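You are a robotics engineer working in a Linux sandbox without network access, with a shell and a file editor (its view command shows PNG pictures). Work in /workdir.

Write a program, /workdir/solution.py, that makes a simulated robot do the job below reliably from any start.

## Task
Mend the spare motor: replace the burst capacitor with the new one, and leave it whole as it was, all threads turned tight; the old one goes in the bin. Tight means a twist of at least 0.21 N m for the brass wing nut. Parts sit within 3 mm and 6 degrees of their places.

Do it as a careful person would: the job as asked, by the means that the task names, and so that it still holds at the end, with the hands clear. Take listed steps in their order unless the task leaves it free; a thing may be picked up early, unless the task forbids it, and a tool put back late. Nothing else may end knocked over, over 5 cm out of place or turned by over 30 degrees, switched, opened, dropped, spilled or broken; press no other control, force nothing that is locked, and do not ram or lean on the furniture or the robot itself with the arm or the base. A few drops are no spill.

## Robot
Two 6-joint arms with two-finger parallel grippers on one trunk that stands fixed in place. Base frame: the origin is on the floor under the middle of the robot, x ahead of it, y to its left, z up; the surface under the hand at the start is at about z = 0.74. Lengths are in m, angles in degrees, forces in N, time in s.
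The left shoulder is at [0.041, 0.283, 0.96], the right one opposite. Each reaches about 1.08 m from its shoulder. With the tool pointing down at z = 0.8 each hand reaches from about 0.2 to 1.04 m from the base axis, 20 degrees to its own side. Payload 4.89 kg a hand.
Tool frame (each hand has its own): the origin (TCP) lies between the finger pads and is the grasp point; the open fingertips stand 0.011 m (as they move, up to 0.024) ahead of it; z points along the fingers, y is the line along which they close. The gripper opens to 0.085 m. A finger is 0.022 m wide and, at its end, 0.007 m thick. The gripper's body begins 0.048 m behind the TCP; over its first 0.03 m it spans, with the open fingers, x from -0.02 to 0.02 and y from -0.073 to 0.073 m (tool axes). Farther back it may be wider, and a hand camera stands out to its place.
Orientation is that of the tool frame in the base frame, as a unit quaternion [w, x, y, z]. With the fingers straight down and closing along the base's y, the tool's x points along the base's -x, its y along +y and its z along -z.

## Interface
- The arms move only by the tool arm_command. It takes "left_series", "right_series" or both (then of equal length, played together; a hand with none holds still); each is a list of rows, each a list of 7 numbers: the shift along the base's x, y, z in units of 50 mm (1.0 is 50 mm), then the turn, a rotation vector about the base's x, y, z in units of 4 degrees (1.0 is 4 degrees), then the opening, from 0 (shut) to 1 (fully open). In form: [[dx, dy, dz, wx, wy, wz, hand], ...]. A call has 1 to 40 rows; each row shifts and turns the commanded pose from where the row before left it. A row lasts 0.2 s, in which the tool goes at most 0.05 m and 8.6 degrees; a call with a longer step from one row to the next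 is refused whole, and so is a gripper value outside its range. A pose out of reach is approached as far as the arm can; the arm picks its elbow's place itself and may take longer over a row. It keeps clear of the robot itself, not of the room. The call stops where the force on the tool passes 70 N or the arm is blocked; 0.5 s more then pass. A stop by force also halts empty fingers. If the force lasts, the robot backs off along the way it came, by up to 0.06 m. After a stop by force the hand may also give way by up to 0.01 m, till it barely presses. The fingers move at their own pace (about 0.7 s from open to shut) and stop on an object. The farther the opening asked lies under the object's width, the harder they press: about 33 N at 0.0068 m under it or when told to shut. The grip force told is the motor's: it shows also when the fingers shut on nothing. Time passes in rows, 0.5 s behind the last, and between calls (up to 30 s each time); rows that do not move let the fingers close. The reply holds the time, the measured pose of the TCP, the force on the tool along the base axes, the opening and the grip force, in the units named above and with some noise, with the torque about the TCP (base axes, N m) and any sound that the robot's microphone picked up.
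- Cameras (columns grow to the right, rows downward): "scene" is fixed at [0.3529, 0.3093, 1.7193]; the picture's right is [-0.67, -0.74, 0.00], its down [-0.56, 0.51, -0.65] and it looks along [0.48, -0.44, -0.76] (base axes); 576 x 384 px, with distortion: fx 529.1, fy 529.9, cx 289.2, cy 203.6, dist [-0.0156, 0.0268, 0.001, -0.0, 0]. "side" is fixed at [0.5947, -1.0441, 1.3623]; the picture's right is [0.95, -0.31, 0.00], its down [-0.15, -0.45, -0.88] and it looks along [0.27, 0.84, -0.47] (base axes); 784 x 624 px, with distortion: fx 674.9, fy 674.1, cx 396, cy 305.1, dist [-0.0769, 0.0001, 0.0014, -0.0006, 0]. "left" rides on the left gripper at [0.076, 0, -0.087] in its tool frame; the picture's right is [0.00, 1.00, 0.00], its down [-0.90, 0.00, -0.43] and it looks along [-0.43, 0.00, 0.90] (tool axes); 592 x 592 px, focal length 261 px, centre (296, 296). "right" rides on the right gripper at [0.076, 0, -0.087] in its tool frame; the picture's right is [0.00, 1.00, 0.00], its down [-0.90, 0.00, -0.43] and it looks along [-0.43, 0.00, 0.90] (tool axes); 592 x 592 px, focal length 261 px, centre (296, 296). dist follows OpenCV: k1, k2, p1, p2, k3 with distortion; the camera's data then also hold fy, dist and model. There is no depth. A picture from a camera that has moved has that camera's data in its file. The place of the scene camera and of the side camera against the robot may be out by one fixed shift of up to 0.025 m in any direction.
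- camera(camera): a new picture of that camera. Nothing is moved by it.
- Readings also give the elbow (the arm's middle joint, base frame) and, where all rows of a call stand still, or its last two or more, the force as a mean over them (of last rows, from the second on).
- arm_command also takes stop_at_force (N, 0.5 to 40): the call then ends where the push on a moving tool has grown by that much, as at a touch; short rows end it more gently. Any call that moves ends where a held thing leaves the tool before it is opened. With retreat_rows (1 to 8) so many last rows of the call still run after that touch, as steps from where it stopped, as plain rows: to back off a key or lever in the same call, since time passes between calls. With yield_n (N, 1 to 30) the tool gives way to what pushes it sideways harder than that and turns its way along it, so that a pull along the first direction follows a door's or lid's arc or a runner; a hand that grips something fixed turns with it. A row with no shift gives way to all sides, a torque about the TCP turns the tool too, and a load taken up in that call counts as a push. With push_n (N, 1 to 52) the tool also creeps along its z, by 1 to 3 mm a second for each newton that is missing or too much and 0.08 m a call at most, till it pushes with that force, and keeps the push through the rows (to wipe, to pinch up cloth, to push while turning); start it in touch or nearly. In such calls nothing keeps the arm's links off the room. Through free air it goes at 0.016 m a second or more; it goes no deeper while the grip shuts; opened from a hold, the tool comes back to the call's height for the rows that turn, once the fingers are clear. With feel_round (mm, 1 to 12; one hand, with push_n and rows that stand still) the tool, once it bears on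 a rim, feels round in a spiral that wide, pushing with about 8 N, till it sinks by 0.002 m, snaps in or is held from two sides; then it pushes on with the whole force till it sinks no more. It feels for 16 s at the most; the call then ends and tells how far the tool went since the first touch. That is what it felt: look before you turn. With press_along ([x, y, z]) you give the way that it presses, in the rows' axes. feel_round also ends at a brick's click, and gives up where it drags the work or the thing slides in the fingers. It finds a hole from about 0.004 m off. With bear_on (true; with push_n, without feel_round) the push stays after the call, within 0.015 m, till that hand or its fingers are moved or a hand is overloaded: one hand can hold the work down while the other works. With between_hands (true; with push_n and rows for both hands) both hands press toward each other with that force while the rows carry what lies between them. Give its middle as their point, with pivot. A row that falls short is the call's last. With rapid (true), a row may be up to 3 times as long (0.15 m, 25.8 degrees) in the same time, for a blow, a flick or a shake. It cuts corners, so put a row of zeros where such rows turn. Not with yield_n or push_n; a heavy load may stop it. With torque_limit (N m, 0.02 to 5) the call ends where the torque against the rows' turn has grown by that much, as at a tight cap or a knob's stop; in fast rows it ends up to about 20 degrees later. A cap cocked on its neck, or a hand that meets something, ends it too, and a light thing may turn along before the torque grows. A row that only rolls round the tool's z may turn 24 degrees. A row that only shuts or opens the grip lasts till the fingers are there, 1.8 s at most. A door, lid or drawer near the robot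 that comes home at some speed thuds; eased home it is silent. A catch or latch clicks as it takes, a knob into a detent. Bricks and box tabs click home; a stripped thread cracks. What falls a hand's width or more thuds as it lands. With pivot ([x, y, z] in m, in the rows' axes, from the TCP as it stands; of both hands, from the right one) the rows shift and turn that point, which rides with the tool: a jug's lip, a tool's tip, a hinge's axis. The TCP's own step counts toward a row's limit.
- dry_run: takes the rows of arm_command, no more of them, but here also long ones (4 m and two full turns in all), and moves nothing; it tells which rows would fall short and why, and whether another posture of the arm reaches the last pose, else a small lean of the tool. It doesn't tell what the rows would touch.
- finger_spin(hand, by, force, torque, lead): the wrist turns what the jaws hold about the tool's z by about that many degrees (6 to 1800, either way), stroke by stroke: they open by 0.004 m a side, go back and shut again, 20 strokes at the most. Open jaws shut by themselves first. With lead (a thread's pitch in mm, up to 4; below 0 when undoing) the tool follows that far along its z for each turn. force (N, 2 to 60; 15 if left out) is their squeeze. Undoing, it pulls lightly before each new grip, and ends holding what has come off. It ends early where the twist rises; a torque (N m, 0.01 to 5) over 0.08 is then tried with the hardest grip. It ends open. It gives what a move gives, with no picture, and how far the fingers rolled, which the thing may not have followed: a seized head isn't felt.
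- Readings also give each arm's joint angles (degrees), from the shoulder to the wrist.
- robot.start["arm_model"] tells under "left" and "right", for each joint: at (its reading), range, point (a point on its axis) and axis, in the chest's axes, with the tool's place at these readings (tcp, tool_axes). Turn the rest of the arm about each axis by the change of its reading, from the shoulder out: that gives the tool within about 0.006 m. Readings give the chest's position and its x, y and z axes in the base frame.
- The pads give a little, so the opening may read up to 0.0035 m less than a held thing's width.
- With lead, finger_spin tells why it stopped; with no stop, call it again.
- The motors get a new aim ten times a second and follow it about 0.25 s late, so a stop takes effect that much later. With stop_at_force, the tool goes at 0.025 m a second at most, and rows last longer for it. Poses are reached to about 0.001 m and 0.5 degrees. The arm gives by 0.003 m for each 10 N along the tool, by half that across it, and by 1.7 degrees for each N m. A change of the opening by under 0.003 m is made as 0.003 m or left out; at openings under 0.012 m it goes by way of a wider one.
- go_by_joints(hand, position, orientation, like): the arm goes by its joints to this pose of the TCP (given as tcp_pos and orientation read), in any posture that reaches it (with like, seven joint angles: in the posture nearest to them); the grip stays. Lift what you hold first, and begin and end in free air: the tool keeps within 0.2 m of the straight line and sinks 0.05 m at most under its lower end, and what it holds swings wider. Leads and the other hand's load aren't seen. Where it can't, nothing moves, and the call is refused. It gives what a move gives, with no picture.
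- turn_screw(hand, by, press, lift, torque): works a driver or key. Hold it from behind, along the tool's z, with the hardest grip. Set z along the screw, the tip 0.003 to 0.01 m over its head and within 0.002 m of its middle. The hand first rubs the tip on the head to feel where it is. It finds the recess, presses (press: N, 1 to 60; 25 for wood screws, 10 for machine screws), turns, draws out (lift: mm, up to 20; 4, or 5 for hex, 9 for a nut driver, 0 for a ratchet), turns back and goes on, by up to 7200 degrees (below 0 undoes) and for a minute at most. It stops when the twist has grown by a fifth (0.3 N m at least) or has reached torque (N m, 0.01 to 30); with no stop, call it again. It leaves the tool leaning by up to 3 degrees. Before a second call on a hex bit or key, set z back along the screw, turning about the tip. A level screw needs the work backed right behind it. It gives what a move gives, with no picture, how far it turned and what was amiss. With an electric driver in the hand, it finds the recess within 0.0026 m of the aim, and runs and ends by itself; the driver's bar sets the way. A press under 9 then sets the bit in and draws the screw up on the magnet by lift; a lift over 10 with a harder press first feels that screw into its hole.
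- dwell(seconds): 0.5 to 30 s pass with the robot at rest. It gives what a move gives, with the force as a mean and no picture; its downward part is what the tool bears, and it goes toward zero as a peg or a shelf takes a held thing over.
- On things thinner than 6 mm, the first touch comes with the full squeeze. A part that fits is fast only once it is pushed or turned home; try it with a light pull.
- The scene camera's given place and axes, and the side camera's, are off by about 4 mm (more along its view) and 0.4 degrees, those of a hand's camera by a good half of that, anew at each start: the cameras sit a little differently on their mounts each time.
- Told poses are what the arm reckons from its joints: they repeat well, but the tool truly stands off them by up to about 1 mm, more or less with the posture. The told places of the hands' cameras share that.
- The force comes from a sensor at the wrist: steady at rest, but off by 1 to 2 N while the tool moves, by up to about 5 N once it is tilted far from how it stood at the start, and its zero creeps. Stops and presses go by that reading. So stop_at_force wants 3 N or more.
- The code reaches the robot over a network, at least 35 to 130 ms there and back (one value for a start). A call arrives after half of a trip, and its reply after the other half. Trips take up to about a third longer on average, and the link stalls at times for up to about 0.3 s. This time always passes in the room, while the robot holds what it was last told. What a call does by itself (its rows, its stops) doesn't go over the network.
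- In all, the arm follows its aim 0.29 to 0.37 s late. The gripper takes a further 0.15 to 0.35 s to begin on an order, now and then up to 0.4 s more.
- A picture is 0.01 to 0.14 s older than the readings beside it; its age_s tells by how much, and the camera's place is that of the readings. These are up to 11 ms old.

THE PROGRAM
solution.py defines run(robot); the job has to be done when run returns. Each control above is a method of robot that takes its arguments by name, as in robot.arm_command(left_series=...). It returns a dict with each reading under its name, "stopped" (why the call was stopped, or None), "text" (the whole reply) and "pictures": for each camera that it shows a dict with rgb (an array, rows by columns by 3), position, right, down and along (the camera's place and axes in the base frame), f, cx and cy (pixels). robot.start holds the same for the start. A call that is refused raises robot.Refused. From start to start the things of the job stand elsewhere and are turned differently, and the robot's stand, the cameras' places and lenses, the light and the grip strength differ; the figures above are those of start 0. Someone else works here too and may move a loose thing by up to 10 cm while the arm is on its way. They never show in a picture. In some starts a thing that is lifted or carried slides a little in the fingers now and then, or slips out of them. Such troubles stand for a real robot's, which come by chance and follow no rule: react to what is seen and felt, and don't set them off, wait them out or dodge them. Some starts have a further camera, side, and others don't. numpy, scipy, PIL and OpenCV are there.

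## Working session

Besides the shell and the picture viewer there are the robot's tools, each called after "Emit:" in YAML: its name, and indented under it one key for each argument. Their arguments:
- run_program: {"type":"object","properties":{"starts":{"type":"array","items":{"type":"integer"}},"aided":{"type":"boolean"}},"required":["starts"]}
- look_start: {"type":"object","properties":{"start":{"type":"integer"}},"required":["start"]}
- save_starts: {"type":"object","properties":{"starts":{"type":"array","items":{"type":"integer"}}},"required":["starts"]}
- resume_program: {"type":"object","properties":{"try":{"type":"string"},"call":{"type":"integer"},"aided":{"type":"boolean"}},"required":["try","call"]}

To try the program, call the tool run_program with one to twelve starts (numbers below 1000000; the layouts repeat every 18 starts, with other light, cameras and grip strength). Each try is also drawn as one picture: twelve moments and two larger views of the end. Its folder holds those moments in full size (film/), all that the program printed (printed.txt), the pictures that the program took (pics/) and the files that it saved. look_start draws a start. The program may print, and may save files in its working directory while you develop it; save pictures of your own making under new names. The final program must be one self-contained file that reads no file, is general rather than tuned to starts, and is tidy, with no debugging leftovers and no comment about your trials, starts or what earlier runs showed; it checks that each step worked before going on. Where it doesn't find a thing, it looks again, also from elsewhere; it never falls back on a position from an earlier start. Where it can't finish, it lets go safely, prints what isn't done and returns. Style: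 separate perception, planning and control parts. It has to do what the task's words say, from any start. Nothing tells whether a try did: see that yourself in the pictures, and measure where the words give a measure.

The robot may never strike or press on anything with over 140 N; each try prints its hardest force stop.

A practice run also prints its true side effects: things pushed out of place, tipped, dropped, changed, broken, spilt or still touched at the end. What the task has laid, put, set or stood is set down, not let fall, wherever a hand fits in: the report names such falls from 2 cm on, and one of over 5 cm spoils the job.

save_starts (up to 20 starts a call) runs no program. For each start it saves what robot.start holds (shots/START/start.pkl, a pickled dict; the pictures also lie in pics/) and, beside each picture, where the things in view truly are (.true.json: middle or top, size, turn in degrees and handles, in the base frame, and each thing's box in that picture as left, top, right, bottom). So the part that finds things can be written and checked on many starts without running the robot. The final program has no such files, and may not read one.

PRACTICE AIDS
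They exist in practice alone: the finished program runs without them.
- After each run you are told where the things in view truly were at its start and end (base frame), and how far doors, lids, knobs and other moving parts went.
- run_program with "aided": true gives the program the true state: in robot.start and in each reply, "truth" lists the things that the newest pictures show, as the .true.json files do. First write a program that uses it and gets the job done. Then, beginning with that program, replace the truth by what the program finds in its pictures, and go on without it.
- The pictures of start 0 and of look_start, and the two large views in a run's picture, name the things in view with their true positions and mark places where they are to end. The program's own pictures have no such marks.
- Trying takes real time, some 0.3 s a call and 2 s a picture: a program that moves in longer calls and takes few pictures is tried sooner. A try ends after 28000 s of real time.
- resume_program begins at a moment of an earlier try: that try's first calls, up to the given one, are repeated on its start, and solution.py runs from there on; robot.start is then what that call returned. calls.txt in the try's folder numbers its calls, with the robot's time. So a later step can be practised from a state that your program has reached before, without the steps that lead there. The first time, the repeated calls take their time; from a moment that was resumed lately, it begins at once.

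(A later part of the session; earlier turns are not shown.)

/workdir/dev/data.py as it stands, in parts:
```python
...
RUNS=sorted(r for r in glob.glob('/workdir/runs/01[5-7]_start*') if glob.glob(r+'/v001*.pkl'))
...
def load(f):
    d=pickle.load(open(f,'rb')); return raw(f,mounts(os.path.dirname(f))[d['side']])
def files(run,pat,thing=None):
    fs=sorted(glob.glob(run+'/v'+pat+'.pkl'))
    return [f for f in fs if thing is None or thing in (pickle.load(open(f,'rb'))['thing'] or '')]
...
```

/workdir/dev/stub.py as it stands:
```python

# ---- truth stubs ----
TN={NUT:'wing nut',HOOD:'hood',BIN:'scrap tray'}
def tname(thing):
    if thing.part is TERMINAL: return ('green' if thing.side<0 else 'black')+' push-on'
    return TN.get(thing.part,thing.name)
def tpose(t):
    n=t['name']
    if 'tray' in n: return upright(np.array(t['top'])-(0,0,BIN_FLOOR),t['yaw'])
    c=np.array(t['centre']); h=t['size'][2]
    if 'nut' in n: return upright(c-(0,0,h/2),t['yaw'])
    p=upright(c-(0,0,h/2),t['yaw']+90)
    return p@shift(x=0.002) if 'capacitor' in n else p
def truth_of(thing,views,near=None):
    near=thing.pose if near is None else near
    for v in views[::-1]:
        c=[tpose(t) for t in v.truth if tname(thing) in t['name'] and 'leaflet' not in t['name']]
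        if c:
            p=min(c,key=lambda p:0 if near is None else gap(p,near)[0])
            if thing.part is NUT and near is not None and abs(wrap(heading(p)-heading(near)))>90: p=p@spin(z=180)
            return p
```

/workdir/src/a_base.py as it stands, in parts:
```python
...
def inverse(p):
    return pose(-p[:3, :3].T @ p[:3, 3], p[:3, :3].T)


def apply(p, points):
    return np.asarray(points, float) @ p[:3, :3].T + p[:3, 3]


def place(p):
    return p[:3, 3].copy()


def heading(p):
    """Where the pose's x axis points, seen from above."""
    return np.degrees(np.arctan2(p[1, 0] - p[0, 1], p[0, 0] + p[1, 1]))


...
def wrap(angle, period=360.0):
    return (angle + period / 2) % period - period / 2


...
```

```bash
cd /workdir && cat dev/common.py dev/data.py dev/t14.py dev/t11.py; ls runs | tail -20; ls runs/017_*0 | head -150 | tr '\n' ' '
```

```text
import sys,pickle,glob,os,json,time
for _f in sorted(glob.glob('/workdir/src/[a-y]_*.py')): exec(compile(open(_f).read(),_f,'exec'))
np.set_printoptions(suppress=True,precision=2,linewidth=200)
def cam_pose(p): return pose(p['position'],np.array([p['right'],p['down'],p['along']]).T)
def draw(view,model,where,S=4,pad=15,masked=True,gamma=0.75,col=(0,255,255),extra=()):
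    e=model.edges_from(apply(inverse(where),view.eye)); px,n=edge_pixels(view,e,where)
    ok=view.shows(px)>0.9 if masked else np.ones(len(px),bool)
    inb=((px>0)&(px<view.size)).all(1)
    if not inb.any(): return np.zeros((50,50,3),np.uint8)
    lo=np.maximum(px[inb].min(0)-pad,0).astype(int); hi=np.minimum(px[inb].max(0)+pad,view.size).astype(int)
    im=(255*(view.rgb[lo[1]:hi[1],lo[0]:hi[0],::-1]/255.)**gamma).astype(np.uint8)
    im=cv2.resize(im,None,fx=S,fy=S,interpolation=cv2.INTER_CUBIC)
    for p,o in zip(px,ok):
        q=(p-lo+0.5)*S
        cv2.circle(im,(int(q[0]),int(q[1])),1 if S>2.5 else 0,col if o else (255,0,255),-1)
    return im
def sheet(ims,cols,out,cell=None,labels=None):
    if cell:
        ims=[cv2.resize(i,None,fx=min(cell[0]/i.shape[1],cell[1]/i.shape[0]),fy=min(cell[0]/i.shape[1],cell[1]/i.shape[0]),interpolation=cv2.INTER_AREA) for i in ims]
    h=max(i.shape[0] for i in ims); w=max(i.shape[1] for i in ims); rows=(len(ims)+cols-1)//cols
    M=np.zeros((rows*h,cols*w,3),np.uint8)
    for k,i in enumerate(ims):
        M[k//cols*h:k//cols*h+i.shape[0],k%cols*w:k%cols*w+i.shape[1]]=i
        if labels: cv2.putText(M,str(labels[k]),(k%cols*w+3,k//cols*h+12),0,0.42,(255,255,0),1)
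    cv2.imwrite('/workdir/v/'+out+'.png',M)
def vec(p): return np.r_[p[:3,3]*1000,Rotation.from_matrix(p[:3,:3]).as_rotvec(degrees=True)]
exec(open('/workdir/dev/common.py').read())
exec(open('/workdir/dev/stub.py').read())
RUNS=sorted(r for r in glob.glob('/workdir/runs/01[5-7]_start*') if glob.glob(r+'/v001*.pkl'))
def raw(f,mount=CAMERA_MOUNT):
    d=pickle.load(open(f,'rb')); im=cv2.imread(f[:-3]+'png')[:,:,::-1]
    v=View(dict(rgb=im,f=d['f'],cx=296,cy=296),d['tool'],mount,d['opening'])
    v.truth=d['truth']; v.d=d; v.name=f.split('/')[-2]+'/'+f.split('/')[-1][:-4]; return v
_M={}
def mounts(run):
    c=run+'/mounts.pkl'
    if run not in _M:
        if not os.path.exists(c):
            m={}
            for f in sorted(glob.glob(run+'/v00[12]*.pkl')):
                v=raw(f); m[v.d['side']]=find_mount(v)
            pickle.dump(m,open(c,'wb'))
        _M[run]=pickle.load(open(c,'rb'))
    return _M[run]
def load(f):
    d=pickle.load(open(f,'rb')); return raw(f,mounts(os.path.dirname(f))[d['side']])
def files(run,pat,thing=None):
    fs=sorted(glob.glob(run+'/v'+pat+'.pkl'))
    return [f for f in fs if thing is None or thing in (pickle.load(open(f,'rb'))['thing'] or '')]
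def true(v,name,near=None):
    c=[t for t in v.truth if name in t['name'] and 'leaflet' not in t['name'] and 'lead' not in t['name']]
    if not c: return None
    t=min(c,key=lambda t:0 if near is None else gap(tpose(t),near)[0]); v.t=t
    return tpose(t)
exec(open('/workdir/dev/data.py').read())
rng=np.random.default_rng(2); out={}; ims=[];L=[]
K={'wing nut':('nut',NUT_LOOK),'hood':('hood',HOOD_LOOK),'right term':('green push',GREEN_TERMINAL_LOOK),'left term':('black push',BLACK_TERMINAL_LOOK),'burst':('burst',CAPACITOR_LOOK),'new cap':('new cap',CAPACITOR_LOOK)}
for R in RUNS:
  for f in files(R,'*'):
    d=pickle.load(open(f,'rb'))
    if d['grip'] is None or d['names'][-1] not in('bring','remove_nut','lift'): continue
    if d['names'][-1]=='lift' and 'term' not in d['thing']: continue
    key=[k for k in K if k in d['thing']][0]; n,look=K[key]; v=load(f); g=v.tool@d['grip']; p=true(v,n,g)
    if p is None or v.t['tilt']>2: continue
    if n=='nut' and abs(wrap(heading(p)-heading(g)))>90: p=p@spin(z=180)
    e=rng.uniform(-1,1,3)*[.002,0,0]; pv=pose(apply(v.tool,(0,0,.012)),v.tool[:3,:3]); g=shift(*v.tool[:3,:3]@e)@p@spin(z=rng.uniform(-3,3)*(look is not GREEN_TERMINAL_LOOK and look is not BLACK_TERMINAL_LOOK)); t0=time.time()
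    G=[pv@spin(y=a)@inverse(pv)@g for a in (0,)]
    q,s=search(look,[v],G,grid((.003,0,0),.0005)@v.tool[:3,:3].T,(.001,.0002,.0002,.2,1,0.3 if 'term' in key else 3),v.tool[:3,:3])
    if q is None: print('none',v.name); continue
    r=np.r_[(place(inverse(v.tool)@q)-place(inverse(v.tool)@p))*1000,vec(inverse(p)@q)[3:],s,time.time()-t0]; out.setdefault((key,d['names'][-1],d['names'][0] if 'term' in key else ''),[]).append(r)
    if abs(r[0])>1.5 or np.abs(r[3:6]).max()>4: ims.append(draw(v,look.shape,q,5)); L.append(v.name[4:20]+str(r[[0,3,4,5,6]].round(1)))
for k,r in sorted(out.items()):
    r=np.array(r); print(k,len(r),'mean',np.nanmean(r,0)[:7].round(1),'sd',np.nanstd(r[:,:6],0).round(1),'min s',r[:,6].min().round(2))
print(len(ims))
if ims: sheet(ims[::len(ims)//18+1],6,'a',(310,400),L[::len(ims)//18+1])
exec(open('/workdir/dev/data.py').read())
def dv(p,q,per=360): return np.r_[(place(q)-place(p))*1000,wrap(heading(q)-heading(p),per)] if q is not None else np.full(4,np.nan)
rng=np.random.default_rng(1); out={}
def case(key,fs,n,look,span,turn,near=None):
    V=[load(f) for f in fs]
    if not V: return
    p=true(V[0],n,V[0].d['guess'])
    if p is None or V[0].t.get('tilt',0)>3: return
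    g=shift(*rng.uniform(-.6,.6,2)*span,0)@p@spin(z=rng.uniform(-.7,.7)*turn); t0=time.time()
    q,s=search_level(look,V,turned_about(look,g,turn),(span,span),(.002,.002,.0003,0,0,5)); k=0
    if n=='new cap' and q is not None and turn>10:
        q,k=turned_to_key(V,q); q=fit_edges(look.shape,V,q,(.001,.001,0,0,0,3))[0]
    r=np.r_[dv(p,q,look.period),s,k,time.time()-t0]; out.setdefault(key,[]).append(r)
    if not(np.abs(r[:2]).max()<1.6 and abs(r[3])<4): print('BAD',key,V[0].name,r)
def first(R,step,thing=None,fn='take'): return [f for f in files(R,f'*{step}-{fn}',thing) if pickle.load(open(f,'rb'))['grip'] is None]
for R in RUNS:
    for f in first(R,'remove_nut'): case('nut stud',[f],'nut',NUT_LOOK,.005,180)
    for f in first(R,'remove_nut',fn='let_go')+first(R,'fit_nut'): case('nut table',[f],'nut',NUT_LOOK,.008,180)
    e=files(R,'*fit_nut-examine')
    for i in range(0,len(e),2): case('nut examine',e[i:i+2],'nut',NUT_LOOK,.03,180)
    for f in first(R,'remove_hood')+first(R,'fit_hood'): case('hood',[f],'hood',HOOD_LOOK,.01,8)
    case('new examine',files(R,'*seat_new-examine')[:2],'new cap',CAPACITOR_LOOK,.03,180)
    case('new seated',files(R,'*seat_new-examine')[-2:],'new cap',CAPACITOR_LOOK,.005,180)
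    for f in first(R,'seat_new'): case('new hover',[f],'new cap',CAPACITOR_LOOK,.008,180)
    for f in first(R,'scrap_old'): case('old hover',[f],'burst',CAPACITOR_LOOK,.004,2)
    for f in first(R,'unplug','right'): case('green tab',[f],'green push',GREEN_TERMINAL_LOOK,.003,3)
    for f in first(R,'unplug','left'): case('black tab',[f],'black push',BLACK_TERMINAL_LOOK,.003,3)
for k,r in out.items():
    r=np.array(r); print(f'{k:12s}',len(r),'mean',np.nanmean(r,0),'sd',np.nanstd(r[:,:4],0),'min s,k',r[:,4:6].min(0))
014_start4
015_start15
016_start0
016_start11
016_start17
016_start2
016_start5
016_start8
017_start1
017_start10
017_start12
017_start13
017_start14
017_start17
017_start2
017_start3
017_start6
017_start7
017_start8
017_start9
calls.txt film film.png log.txt mounts.pkl pics printed.txt solution.py v001_l_survey.pkl v001_l_survey.png v002_r_survey.pkl v002_r_survey.png v003_l_survey.pkl v003_l_survey.png v004_r_survey.pkl v004_r_survey.png v005_l_survey.pkl v005_l_survey.png v006_l_survey.pkl v006_l_survey.png v007_r_survey.pkl v007_r_survey.png v008_r_survey.pkl v008_r_survey.png v009_l_survey.pkl v009_l_survey.png v010_l_survey.pkl v010_l_survey.png v011_l_survey.pkl v011_l_survey.png v012_r_remove_nut-take.pkl v012_r_remove_nut-take.png v013_r_remove_nut-take.pkl v013_r_remove_nut-take.png v014_r_remove_nut.pkl v014_r_remove_nut.png v015_r_remove_nut-bring.pkl v015_r_remove_nut-bring.png v016_r_remove_nut-let_go.pkl v016_r_remove_nut-let_go.png v017_l_remove_nut-take.pkl v017_l_remove_nut-take.png v018_l_remove_nut-take.pkl v018_l_remove_nut-take.png v019_l_remove_nut.pkl v019_l_remove_nut.png v020_l_remove_nut-bring.pkl v020_l_remove_nut-bring.png v021_l_remove_nut-let_go.pkl v021_l_remove_nut-let_go.png v022_l_remove_hood-take.pkl v022_l_remove_hood-take.png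 v023_l_remove_hood-take.pkl v023_l_remove_hood-take.png v024_l_remove_hood-lift.pkl v024_l_remove_hood-lift.png v025_l_remove_hood-bring.pkl v025_l_remove_hood-bring.png v026_l_remove_hood-let_go.pkl v026_l_remove_hood-let_go.png v027_r_unplug-take.pkl v027_r_unplug-take.png v028_r_unplug-take.pkl v028_r_unplug-take.png v029_r_unplug-lift.pkl v029_r_unplug-lift.png v030_r_unplug-bring.pkl v030_r_unplug-bring.png v031_r_unplug-let_go.pkl v031_r_unplug-let_go.png v032_l_unplug-take.pkl v032_l_unplug-take.png v033_l_unplug-take.pkl v033_l_unplug-take.png v034_l_unplug-lift.pkl v034_l_unplug-lift.png v035_l_unplug-bring.pkl v035_l_unplug-bring.png v036_l_unplug-let_go.pkl v036_l_unplug-let_go.png v037_l_scrap_old-examine.pkl v037_l_scrap_old-examine.png v038_l_scrap_old-examine.pkl v038_l_scrap_old-examine.png v039_l_scrap_old-examine.pkl v039_l_scrap_old-examine.png v040_l_scrap_old-examine.pkl v040_l_scrap_old-examine.png v041_l_scrap_old-take.pkl v041_l_scrap_old-take.png v042_l_scrap_old-take.pkl v042_l_scrap_old-take.png v043_l_scrap_old-lift.pkl v043_l_scrap_old-lift.png v044_l_scrap_old-bring.pkl v044_l_scrap_old-bring.png v045_l_scrap_old-bring.pkl v045_l_scrap_old-bring.png v046_l_scrap_old-let_go.pkl v046_l_scrap_old-let_go.png v047_r_seat_new-examine.pkl v047_r_seat_new-examine.png v048_r_seat_new-examine.pkl v048_r_seat_new-examine.png v049_r_seat_new-take.pkl v049_r_seat_new-take.png v050_r_seat_new-take.pkl v050_r_seat_new-take.png v051_r_seat_new-lift.pkl v051_r_seat_new-lift.png v052_r_seat_new-bring.pkl v052_r_seat_new-bring.png v053_r_seat_new-let_go.pkl v053_r_seat_new-let_go.png v054_l_seat_new-examine.pkl v054_l_seat_new-examine.png v055_l_seat_new-examine.pkl v055_l_seat_new-examine.png v056_r_plug-examine.pkl v056_r_plug-examine.png v057_r_plug-examine.pkl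 v057_r_plug-examine.png v058_r_plug-examine.pkl v058_r_plug-examine.png v059_r_plug-examine.pkl v059_r_plug-examine.png v060_r_plug-examine.pkl v060_r_plug-examine.png v061_r_plug-examine.pkl v061_r_plug-examine.png v062_r_plug-examine.pkl v062_r_plug-examine.png v063_r_plug-examine.pkl v063_r_plug-examine.png 
```

View /workdir/start0/pics/000_side.png

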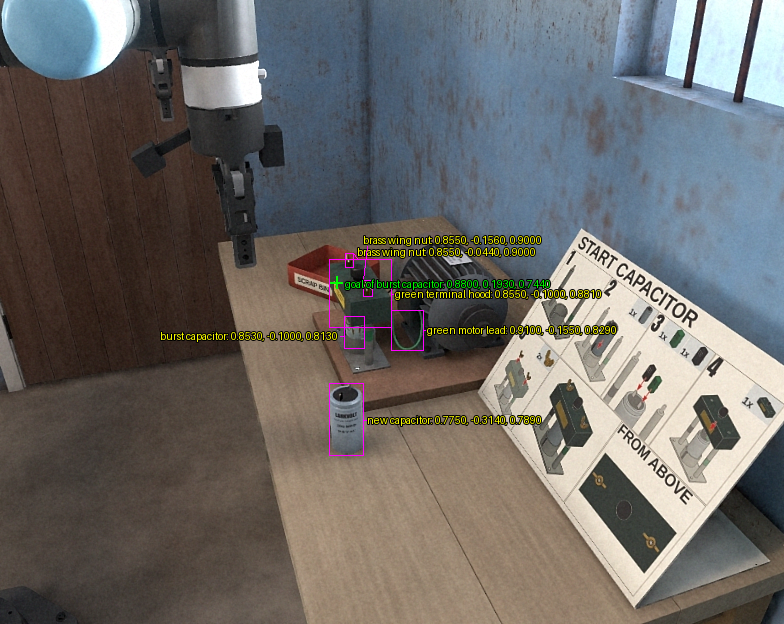

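```bash
cd /workdir; grep -h -i "left the\|TROUBLE" runs/01[5-7]_*/log.txt | cut -c1-330 | head -12; echo; grep -h -o "stopped.*" runs/016_*/log.txt | sed 's/[0-9.]\+/N/g' | cut -c1-120 | sort | uniq -c | sort -rn | head; echo; grep "fit_nut" runs/016_start0/log.txt | head -52 | cut -c1-190
```

```text
  TROUBLE the jaws missed the wing nut
890 l fit_nut>bring>travel>follow p=[746.  184.8 906.5] e=[0. 0. 0.] yaw=2.1 lean=[-0.   0.1] F=[-0.4, 0.3, -0.4] Mz=0.0 w=0.0 g=30.7  stopped in row 6 (left hand): the held thing left the tool; the commanded pose is now the measured one
  TROUBLE the left wing nut slipped out of the fingers
  TROUBLE the left wing nut slipped out of the fingers
698 r fit_nut>bring>travel>follow p=[ 644.5 -234.9  877.5] e=[0. 0. 0.] yaw=-2.2 lean=[0.2 0.1] F=[-0.4, 0.3, -1.1] Mz=0.0 w=0.0 g=33.4  stopped in row 4 (right hand): the held thing left the tool; the commanded pose is now the measured one
  TROUBLE the right wing nut slipped out of the fingers
468 l scrap_old>bring>travel>follow p=[730.3 -81.  909.3] e=[0. 0. 0.] yaw=-74.8 lean=[-15.6  -4.3] F=[-0.3, -0.8, 0.0] Mz=0.01 w=18.1 g=1.4  stopped in row 9 (left hand): the held thing left the tool; the commanded pose is now the measured one
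  TROUBLE the burst capacitor slid in the fingers
  TROUBLE the burst capacitor slipped out of the fingers
  TROUBLE it lies
  TROUBLE it lies
  TROUBLE it lies

     32 stopped in row N (right hand): the force on the tool changed by as much as was asked; the commanded pose now l
     20 stopped in row N (left hand): the force on the tool changed by as much as was asked; the commanded pose now li
      4 stopped in row N (right hand): the torque grew by the amount asked; the commanded pose is now the measured one
      2 stopped in row N (right hand): it sank and bears again, or is held from two sides; the commanded pose is now t
      2 stopped in row N (left hand): the torque grew by the amount asked; the commanded pose is now the measured one
      1 stopped in row N (right hand): the torque grew by the amount asked; the commanded pose is now the measured on
      1 stopped in row N (right hand): the held thing left the tool; the commanded pose is now the measured one
      1 stopped in row N (left hand): the held thing left the tool; the commanded pose is now the measured one

645 r fit_nut>examine>nearest_hand>use>withdraw>travel>follow p=[ 500.3 -329.7 1120. ] e=[0.2 0.1 0. ] yaw=0.2 lean=[ 0.  -0.2] F=[0.5, -0.3, -0.2] Mz=0.0 w=49.6 g=0.1  
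650 l fit_nut>examine>travel>follow p=[750.7  48.  847. ] e=[0.5 0.  0.1] yaw=60.0 lean=[ 0.  -0.3] F=[0.6, 0.5, -0.2] Mz=-0.03 w=84.8 g=0.0  
  LOOK 077_l_fit_nut-examine right wing nut [([0.755, 0.11, 0.749], 179.0, 0), ([0.735, 0.021, 0.749], -178.0, 0)]
654 l fit_nut>examine>travel>follow p=[750.4  -5.5 846.9] e=[ 0.2  0.6 -0. ] yaw=-59.9 lean=[-0.   0.2] F=[0.2, 0.9, 0.1] Mz=-0.02 w=84.8 g=0.1  
  LOOK 078_l_fit_nut-examine right wing nut [([0.755, 0.11, 0.749], 179.0, 0), ([0.735, 0.021, 0.749], -178.0, 0)]
660 l fit_nut>take>use>withdraw>travel>follow p=[ 500.6  330.9 1119.6] e=[ 0.5  0.7 -0.4] yaw=0.0 lean=[-0.1  0.2] F=[0.6, 0.2, 0.1] Mz=-0.03 w=84.8 g=0.1  
666 r fit_nut>take>travel>follow p=[735.3  20.9 796.7] e=[ 0.3 -0.1 -0.3] yaw=2.1 lean=[-0.2 -0. ] F=[0.4, 0.1, 0.3] Mz=0.02 w=39.5 g=0.1  
  LOOK 079_r_fit_nut-take right wing nut [([0.755, 0.11, 0.749], 179.0, 0), ([0.709, -0.074, 0.749], -159.0, 0)]
668 r fit_nut>take>rise p=[735.7  21.3 846.9] e=[ 0.7  0.3 -0.1] yaw=2.1 lean=[-0.2 -0. ] F=[0.1, 0.2, -0.5] Mz=0.0 w=39.5 g=0.1  
670 r fit_nut>take>travel>follow p=[756.2 110.2 796.1] e=[ 1.2  0.2 -0.9] yaw=-1.0 lean=[-0.2  0. ] F=[-0.1, 0.0, 0.2] Mz=0.02 w=39.5 g=0.1  
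  LOOK 080_r_fit_nut-take right wing nut [([0.755, 0.11, 0.749], 179.0, 0), ([0.709, -0.074, 0.749], -159.0, 0)]
672 r fit_nut>take p=[756.1 110.4 786.9] e=[ 1.1  0.4 -0.1] yaw=-1.0 lean=[-0.2  0. ] F=[0.3, 0.3, 0.8] Mz=0.02 w=39.5 g=0.1  
674 r fit_nut>take p=[755.9 110.2 766.5] e=[ 0.9  0.2 -0.5] yaw=-1.0 lean=[-0.2  0. ] F=[0.0, 0.0, 0.4] Mz=0.03 w=39.5 g=0.0  
675 r fit_nut>take>settle p=[754.5 110.2 766.6] e=[-0.5  0.2 -0.4] yaw=-1.0 lean=[-0.2  0. ] F=[0.6, -0.3, 0.4] Mz=0.02 w=39.5 g=0.0  
677 r fit_nut>take>set_jaws p=[754.6 110.1 766.8] e=[-0.4  0.1 -0.2] yaw=-1.0 lean=[ 0.2 -0.3] F=[0.5, 0.1, 0.4] Mz=0.02 w=12.9 g=32.6  
  LOOK 081_r_fit_nut-take right wing nut [([0.755, 0.11, 0.749], 179.0, 0), ([0.709, -0.074, 0.749], -159.0, 0)]
679 r fit_nut>lift>follow p=[754.7 110.  786.9] e=[-0.3  0.  -0.1] yaw=-1.0 lean=[ 0.2 -0.3] F=[0.2, 0.1, -0.6] Mz=-0.01 w=12.9 g=33.0  
  LOOK 082_r_fit_nut-lift right wing nut [([0.755, 0.11, 0.769], 179.0, 0), ([0.709, -0.074, 0.749], -159.0, 0)]
685 r fit_nut>bring>travel>follow p=[ 854.5 -157.3  933.8] e=[-0.6 -0.6 -0. ] yaw=109.1 lean=[0.2 0.5] F=[0.1, 0.2, 0.0] Mz=0.02 w=12.9 g=32.8  
  LOOK 083_r_fit_nut-bring right wing nut [([0.854, -0.157, 0.916], -71.0, 0), ([0.709, -0.074, 0.749], -159.0, 0)]
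687 r fit_nut>bring>follow p=[ 854.5 -157.3  933.8] e=[-0.6 -0.6 -0. ] yaw=109.0 lean=[0.2 0.5] F=[-0.1, 0.2, 0.3] Mz=0.02 w=12.9 g=33.1  
688 r fit_nut>bring>settle p=[ 855.1 -156.8  933.8] e=[ 0.  -0.1 -0. ] yaw=109.5 lean=[0.5 0.3] F=[0.1, -0.1, 0.0] Mz=0.01 w=12.9 g=32.3  
690 r fit_nut>insert>lower p=[ 855.  -156.6  924.1] e=[0. 0. 0.] yaw=109.5 lean=[0.5 0.3] F=[0.1, 0.0, 0.9] Mz=0.03 w=12.9 g=33.0  stopped in row 6 (right hand): the force on the tool change
692 r fit_nut>press p=[ 854.9 -156.6  924.1] e=[0. 0. 0.] yaw=109.5 lean=[0.5 0.2] F=[-0.8, -0.3, 6.0] Mz=0.02 w=12.9 g=33.0  
696 r fit_nut p=[ 854.8 -156.5  923.2] e=[0. 0. 0.] yaw=-70.8 lean=[ 0.7 -0.1] F=[-1.9, -0.7, 6.1] Mz=0.06 w=12.9 g=33.1  
699 r fit_nut>regrip_nut p=[ 854.4 -156.9  920.2] e=[-0.4 -0.4 -3. ] yaw=109.7 lean=[ 0.7 -0. ] F=[-0.1, 0.2, 0.1] Mz=0.02 w=39.5 g=0.1  
702 r fit_nut>regrip_nut p=[ 854.9 -156.2  924. ] e=[0.  0.3 0.6] yaw=109.5 lean=[-0.1 -0.1] F=[-2.4, -0.5, -0.1] Mz=0.01 w=12.9 g=32.7  
706 r fit_nut p=[ 855.  -156.4  923.5] e=[0. 0. 0.] yaw=-70.7 lean=[-0. -0.] F=[-0.9, -0.2, 5.4] Mz=0.02 w=12.9 g=32.5  
709 r fit_nut>regrip_nut p=[ 855.5 -156.3  920.1] e=[ 0.5  0.1 -3.4] yaw=109.4 lean=[ 0.  -0.2] F=[-0.4, 0.3, -0.1] Mz=0.01 w=39.5 g=0.0  
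711 r fit_nut>regrip_nut p=[ 855.1 -156.6  923.9] e=[ 0.1 -0.3  0.7] yaw=109.4 lean=[-0.2  0.1] F=[1.7, 0.4, 0.0] Mz=0.0 w=12.9 g=32.5  
715 r fit_nut p=[ 854.6 -156.   923.2] e=[-0.3  0.3  0.5] yaw=-70.7 lean=[ 0.3 -0.1] F=[0.3, 0.5, 0.3] Mz=0.01 w=12.9 g=32.1  
718 r fit_nut>regrip_nut p=[ 854.6 -156.2  923.7] e=[-0.3  0.1  1. ] yaw=109.4 lean=[0.  0.3] F=[-0.1, 0.3, 0.1] Mz=0.0 w=39.5 g=0.1  
720 r fit_nut>regrip_nut p=[ 854.7 -156.1  923.1] e=[-0.2  0.2  0.1] yaw=109.2 lean=[-0.3 -0.2] F=[-0.2, 0.2, 0.7] Mz=0.02 w=12.9 g=33.0  
723 r fit_nut p=[ 855.2 -156.7  922.6] e=[ 0.2 -0.4  0.1] yaw=-70.8 lean=[0.3 0.2] F=[-0.3, -0.1, 0.1] Mz=0.02 w=12.9 g=33.1  
726 r fit_nut>regrip_nut p=[ 855.2 -156.6  922.9] e=[ 0.2 -0.3  0.4] yaw=109.6 lean=[-0.3 -0.4] F=[-0.2, -0.1, -0.1] Mz=0.02 w=39.5 g=0.1  
728 r fit_nut>regrip_nut p=[ 855.1 -156.7  922.8] e=[ 0.1 -0.4  0.3] yaw=109.5 lean=[ 0.1 -0.1] F=[-0.8, -0.3, -0.2] Mz=0.01 w=12.9 g=32.3  
732 r fit_nut p=[ 855.  -156.2  922.3] e=[0.  0.1 0.3] yaw=-70.8 lean=[-0.   0.2] F=[0.1, 0.1, -0.1] Mz=0.02 w=12.9 g=32.8  
735 r fit_nut>regrip_nut p=[ 854.9 -155.9  922.6] e=[-0.   0.4  0.6] yaw=109.7 lean=[0.1 0.2] F=[0.1, 0.2, -0.1] Mz=0.02 w=39.5 g=0.0  
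736 r fit_nut>regrip_nut p=[ 855.3 -157.1  922.9] e=[ 0.3 -0.8  0.7] yaw=109.5 lean=[0.2 0. ] F=[1.7, 0.8, 0.0] Mz=0.02 w=12.9 g=32.7  
740 r fit_nut p=[ 854.8 -155.6  922. ] e=[-0.1  0.7  0.3] yaw=-70.9 lean=[0.2 0. ] F=[-0.4, 3.5, 0.2] Mz=0.04 w=12.9 g=32.9  
743 r fit_nut>regrip_nut p=[ 855.  -156.8  922.3] e=[ 0.  -0.5  0.6] yaw=109.5 lean=[-0.  -0.3] F=[-0.3, 0.2, -0.1] Mz=0.02 w=39.5 g=0.0  
745 r fit_nut>regrip_nut p=[ 855.1 -156.5  921.5] e=[ 0.1 -0.2 -0.3] yaw=109.3 lean=[0.4 0.1] F=[0.5, 0.2, 0.2] Mz=0.02 w=12.9 g=32.7  
749 r fit_nut p=[ 855.  -156.3  921. ] e=[ 0.   0.  -0.3] yaw=-70.8 lean=[-0.1 -0.2] F=[-0.6, 0.1, 0.2] Mz=0.01 w=12.9 g=33.1  
752 r fit_nut>regrip_nut p=[ 854.8 -156.   922.7] e=[-0.1  0.3  1.4] yaw=109.4 lean=[0.1 0.1] F=[0.2, 0.1, 0.1] Mz=0.02 w=39.5 g=0.1  
755 r fit_nut>regrip_nut p=[ 854.8 -155.9  920.9] e=[-0.1  0.4 -0.3] yaw=109.4 lean=[0.1 0.1] F=[-0.1, -0.1, 2.2] Mz=0.03 w=12.9 g=32.7  
758 r fit_nut p=[ 855.  -156.7  920.5] e=[ 0.  -0.4 -0.2] yaw=-70.6 lean=[-0.1 -0.1] F=[-0.6, -0.5, 0.4] Mz=-0.01 w=12.9 g=32.5  
761 r fit_nut>regrip_nut p=[ 855.  -156.3  920.8] e=[0.  0.  0.1] yaw=109.4 lean=[0. 0.] F=[-0.1, 0.5, 0.4] Mz=0.01 w=39.5 g=0.0  
764 r fit_nut>regrip_nut p=[ 855.  -156.7  920.4] e=[ 0.  -0.4 -0.2] yaw=109.4 lean=[0.1 0.1] F=[-0.2, 0.0, 0.2] Mz=0.02 w=12.9 g=32.9  
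767 r fit_nut p=[ 854.7 -155.8  919.8] e=[-0.2  0.5 -0.3] yaw=-70.5 lean=[-0.1 -0.1] F=[0.6, 0.3, 0.1] Mz=-0.02 w=12.9 g=32.2  
770 r fit_nut>regrip_nut p=[ 855.  -155.9  920. ] e=[ 0.   0.4 -0.1] yaw=109.5 lean=[ 0.  -0.2] F=[-0.6, 0.5, 0.2] Mz=0.02 w=39.5 g=0.0  
772 r fit_nut>regrip_nut p=[ 855.1 -156.3  919.9] e=[ 0.1  0.  -0. ] yaw=109.3 lean=[-0.3  0.2] F=[0.1, 0.0, 0.2] Mz=0.03 w=12.9 g=32.9  
775 r fit_nut p=[ 854.7 -155.8  919.4] e=[-0.2  0.5 -0. ] yaw=-70.8 lean=[ 0.1 -0.1] F=[-2.2, 1.4, 0.1] Mz=0.05 w=12.9 g=32.6  
```

```bash
cd /workdir && cat > dev/t16.py <<'E'
exec(open('/workdir/dev/data.py').read())
seen=set()
for R in RUNS:
    n=int(R.split('start')[1])
    if n in seen: continue
    seen.add(n)
    T={}
    for f in files(R,'00[1-8]*'):
        d=pickle.load(open(f,'rb'))
        for t in d['truth']: T[t['name']]=t
    u=d['unit']; s=f"{n:2d} unit {place(u).round(3)} {heading(u):6.1f}"
    for k,t in T.items():
        if 'new cap' in k or 'tray' in k or 'leaflet' in k:
            s+=f" | {k[:8]} {apply(inverse(u),t.get('centre',t.get('top'))).round(2)} {wrap(t['yaw']-heading(u)):.0f}"
    print(s)
print([t for k,t in T.items() if 'leaflet' in k], list(T))
E
python dev/t16.py
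```

```text
15 unit [ 0.85 -0.05  0.74]    0.0 | new capa [ 0.01 -0.23  0.05] 135 | scrap tr [0.02 0.34 0.  ] -67 | capacito [ 0.27 -0.36  0.13] -92
 0 unit [ 0.85 -0.1   0.74]    0.0 | new capa [-0.08 -0.21  0.05] -133 | scrap tr [0.03 0.29 0.  ] -54 | capacito [ 0.24 -0.37  0.13] -90
11 unit [0.85 0.   0.74]    0.0 | new capa [-0.12  0.03  0.05] 160 | scrap tr [0.07 0.32 0.  ] -111 | capacito [ 0.22 -0.38  0.13] -97
17 unit [0.85 0.05 0.74]    0.0 | new capa [ 0.   -0.27  0.05] -103 | scrap tr [0.01 0.31 0.  ] -96 | capacito [ 0.24 -0.39  0.13] -89
 2 unit [0.76 0.   0.74]    0.0 | new capa [-0.01 -0.18  0.05] -61 | scrap tr [0.05 0.32 0.  ] -87 | capacito [ 0.25 -0.38  0.13] -86
 5 unit [0.81 0.   0.74]    0.0 | new capa [ 0.06 -0.26  0.05] -113 | scrap tr [0.13 0.27 0.  ] -113 | capacito [ 0.24 -0.37  0.13] -95
 8 unit [ 0.76 -0.1   0.74]    0.0 | new capa [-0.09  0.06  0.05] -46 | scrap tr [0.09 0.34 0.  ] -112 | capacito [ 0.25 -0.38  0.13] -84
 1 unit [ 0.85 -0.1   0.74]    0.0 | new capa [-0.12 -0.32  0.05] 159 | scrap tr [-0.02  0.29  0.  ] -117 | capacito [ 0.23 -0.39  0.13] -88
10 unit [0.81 0.   0.74]    0.0 | new capa [-0.08 -0.03  0.05] -70 | scrap tr [0.1  0.34 0.  ] -71 | capacito [ 0.21 -0.39  0.13] -90
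12 unit [ 0.85 -0.15  0.74]    0.0 | new capa [ 0.03 -0.34  0.05] -114 | scrap tr [-0.06  0.27  0.  ] -103 | capacito [ 0.26 -0.36  0.13] -92
13 unit [ 0.76 -0.05  0.74]    0.0 | new capa [-0.06 -0.23  0.05] -169 | scrap tr [0.04 0.35 0.  ] -99 | capacito [ 0.24 -0.38  0.13] -92
14 unit [ 0.81 -0.1   0.74]    0.0 | new capa [ 0.01 -0.32  0.05] 102 | scrap tr [0.11 0.29 0.  ] -116 | capacito [ 0.16 -0.39  0.13] -89
 3 unit [ 0.76 -0.15  0.74]    0.0 | new capa [-0.11 -0.07  0.05] 30 | scrap tr [-0.07  0.28  0.  ] -62 | capacito [ 0.25 -0.39  0.13] -93
 6 unit [ 0.76 -0.05  0.74]    0.0 | new capa [-0.14 -0.11  0.05] 143 | scrap tr [-0.01  0.33  0.  ] -57 | capacito [ 0.21 -0.38  0.13] -95
 7 unit [ 0.81 -0.1   0.74]    0.0 | new capa [-0.08 -0.21  0.05] -18 | scrap tr [0.01 0.28 0.  ] -100 | capacito [ 0.24 -0.39  0.13] -92
 9 unit [ 0.76 -0.05  0.74]    0.0 | new capa [-0.03 -0.23  0.05] 179 | scrap tr [0.11 0.28 0.  ] -113 | capacito [ 0.24 -0.38  0.13] -91
[{'name': 'capacitor leaflet', 'centre': [0.993, -0.427, 0.873], 'size': [0.42, 0.193, 0.265], 'yaw': -91.0, 'tilt': 0, 'foot_top_z': [0.74, 1.005]}] ['new capacitor', 'green terminal hood', 'brass wing nut', 'burst capacitor', 'scrap tray', 'black motor lead', 'green motor lead', 'bin', 'capacitor leaflet']
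```

```bash
cd /workdir && grep -h "plug>insert\|plug>press" runs/016_start{0,5,11}/log.txt | grep -v unplug | cut -c1-170; echo; grep -B6 -A6 "jaws missed" runs/01[5-7]_*/log.txt | cut -c1-260 | head -30; tail -50 runs/016_start0/printed.txt | cut -c1-300 | head -40
```

```text
540 r plug>insert>lower p=[ 855.2 -111.5  891.2] e=[0. 0. 0.] yaw=89.6 lean=[-0.2  0.1] F=[-0.2, -0.2, 0.8] Mz=0.01 w=10.1 g=33.0  stopped in row 6 (right hand): the forc
543 r plug>press p=[ 855.3 -111.3  890.9] e=[0. 0. 0.] yaw=89.6 lean=[-0.2 -0.2] F=[-3.0, -0.7, 19.6] Mz=0.01 w=10.1 g=32.9  
545 r plug>press p=[ 855.  -111.4  889.8] e=[0. 0. 0.] yaw=89.6 lean=[-0.2 -0.2] F=[-8.0, -1.0, 30.5] Mz=0.01 w=10.1 g=32.4 ['snap'] 
595 r plug>insert>lower p=[855.  -88.5 890.9] e=[0. 0. 0.] yaw=-89.8 lean=[-0.   0.2] F=[0.6, -0.5, 0.4] Mz=0.03 w=10.1 g=32.8  stopped in row 7 (right hand): the force o
597 r plug>press p=[855.  -88.9 889.2] e=[0. 0. 0.] yaw=-89.8 lean=[-0.1  0.1] F=[-4.6, -5.2, 19.6] Mz=0.02 w=10.1 g=32.8 ['snap'] 
575 r plug>insert>lower p=[804.6 -12.1 889.5] e=[0. 0. 0.] yaw=89.9 lean=[-0.3  0.5] F=[-0.2, 0.6, 1.5] Mz=0.0 w=9.9 g=31.5  stopped in row 7 (right hand): the force on t
578 r plug>press p=[805.6 -10.4 888.4] e=[0. 0. 0.] yaw=90.0 lean=[-0.2  0. ] F=[0.0, 2.7, 19.7] Mz=-0.02 w=9.9 g=31.8 ['snap'] 
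621 l plug>insert>lower p=[805.   11.  891.7] e=[0. 0. 0.] yaw=-89.7 lean=[-0.4 -0.1] F=[1.8, -2.1, -0.7] Mz=0.0 w=9.9 g=32.3  stopped in row 7 (left hand): the force on 
624 l plug>press p=[805.1  10.2 888.8] e=[0. 0. 0.] yaw=-89.7 lean=[-0.5 -0.5] F=[3.2, -4.3, 20.2] Mz=0.01 w=9.9 g=31.9 ['snap'] 
563 r plug>insert>lower p=[855.  -14.4 891. ] e=[0. 0. 0.] yaw=89.9 lean=[6.  0.2] F=[0.6, 0.3, 0.5] Mz=0.02 w=10.0 g=33.0  stopped in row 6 (right hand): the force on th
565 r plug>press p=[855.  -14.7 889.7] e=[0. 0. 0.] yaw=90.0 lean=[ 6.2 -0.3] F=[-1.8, -3.1, 20.0] Mz=0.03 w=10.0 g=33.2 ['snap'] 
608 l plug>insert>lower p=[854.7  13.3 890.4] e=[0. 0. 0.] yaw=-90.3 lean=[-5.9 -0.4] F=[0.5, 1.2, 1.1] Mz=0.0 w=10.0 g=32.8  stopped in row 6 (left hand): the force on t
611 l plug>press p=[854.6  13.1 889.4] e=[0. 0. 0.] yaw=-90.5 lean=[-6.2 -0.5] F=[-5.1, 1.8, 20.4] Mz=-0.01 w=10.0 g=32.3 ['snap'] 

runs/015_start15/log.txt-1056 l fit_nut>regrip_nut>set_jaws p=[854.5   5.7 928.7] e=[0.5 0.  1.8] yaw=79.4 lean=[-0.  -0.2] F=[4.4, -0.5, 1.1] Mz=-0.82 w=9.7 g=40.0  
runs/015_start15/log.txt-1062 l fit_nut>roll p=[855.    6.4 928.1] e=[1.  0.7 1.7] yaw=-99.1 lean=[-0.1 -0.4] F=[3.4, 1.5, 2.2] Mz=-0.01 w=3.2 g=35.5  
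runs/015_start15/log.txt-1064 l fit_nut>regrip_nut>set_jaws p=[855.1   6.4 928.1] e=[1.1 0.7 1.7] yaw=-99.1 lean=[-0.1 -0.4] F=[0.4, -0.1, -0.8] Mz=-0.05 w=40.0 g=0.0  
runs/015_start15/log.txt-1067 l fit_nut>regrip_nut>roll p=[854.2   5.7 926.8] e=[0.2 0.  0.4] yaw=81.2 lean=[0.1 0.2] F=[0.3, 0.3, -0.4] Mz=-0.04 w=40.0 g=0.1  
runs/015_start15/log.txt-1068 l fit_nut>regrip_nut p=[854.7   6.4 928.2] e=[-0.   0.4  0.1] yaw=81.2 lean=[-0.2 -0.1] F=[0.6, 0.1, -1.0] Mz=-0.03 w=40.0 g=0.1  
runs/015_start15/log.txt-1071 l fit_nut>regrip_nut>set_jaws p=[854.9   6.3 928.3] e=[0.1 0.3 0.2] yaw=81.2 lean=[-0.2 -0.1] F=[2.1, 0.1, -0.2] Mz=-0.03 w=3.2 g=35.6  
runs/015_start15/log.txt:  TROUBLE the jaws missed the wing nut
```

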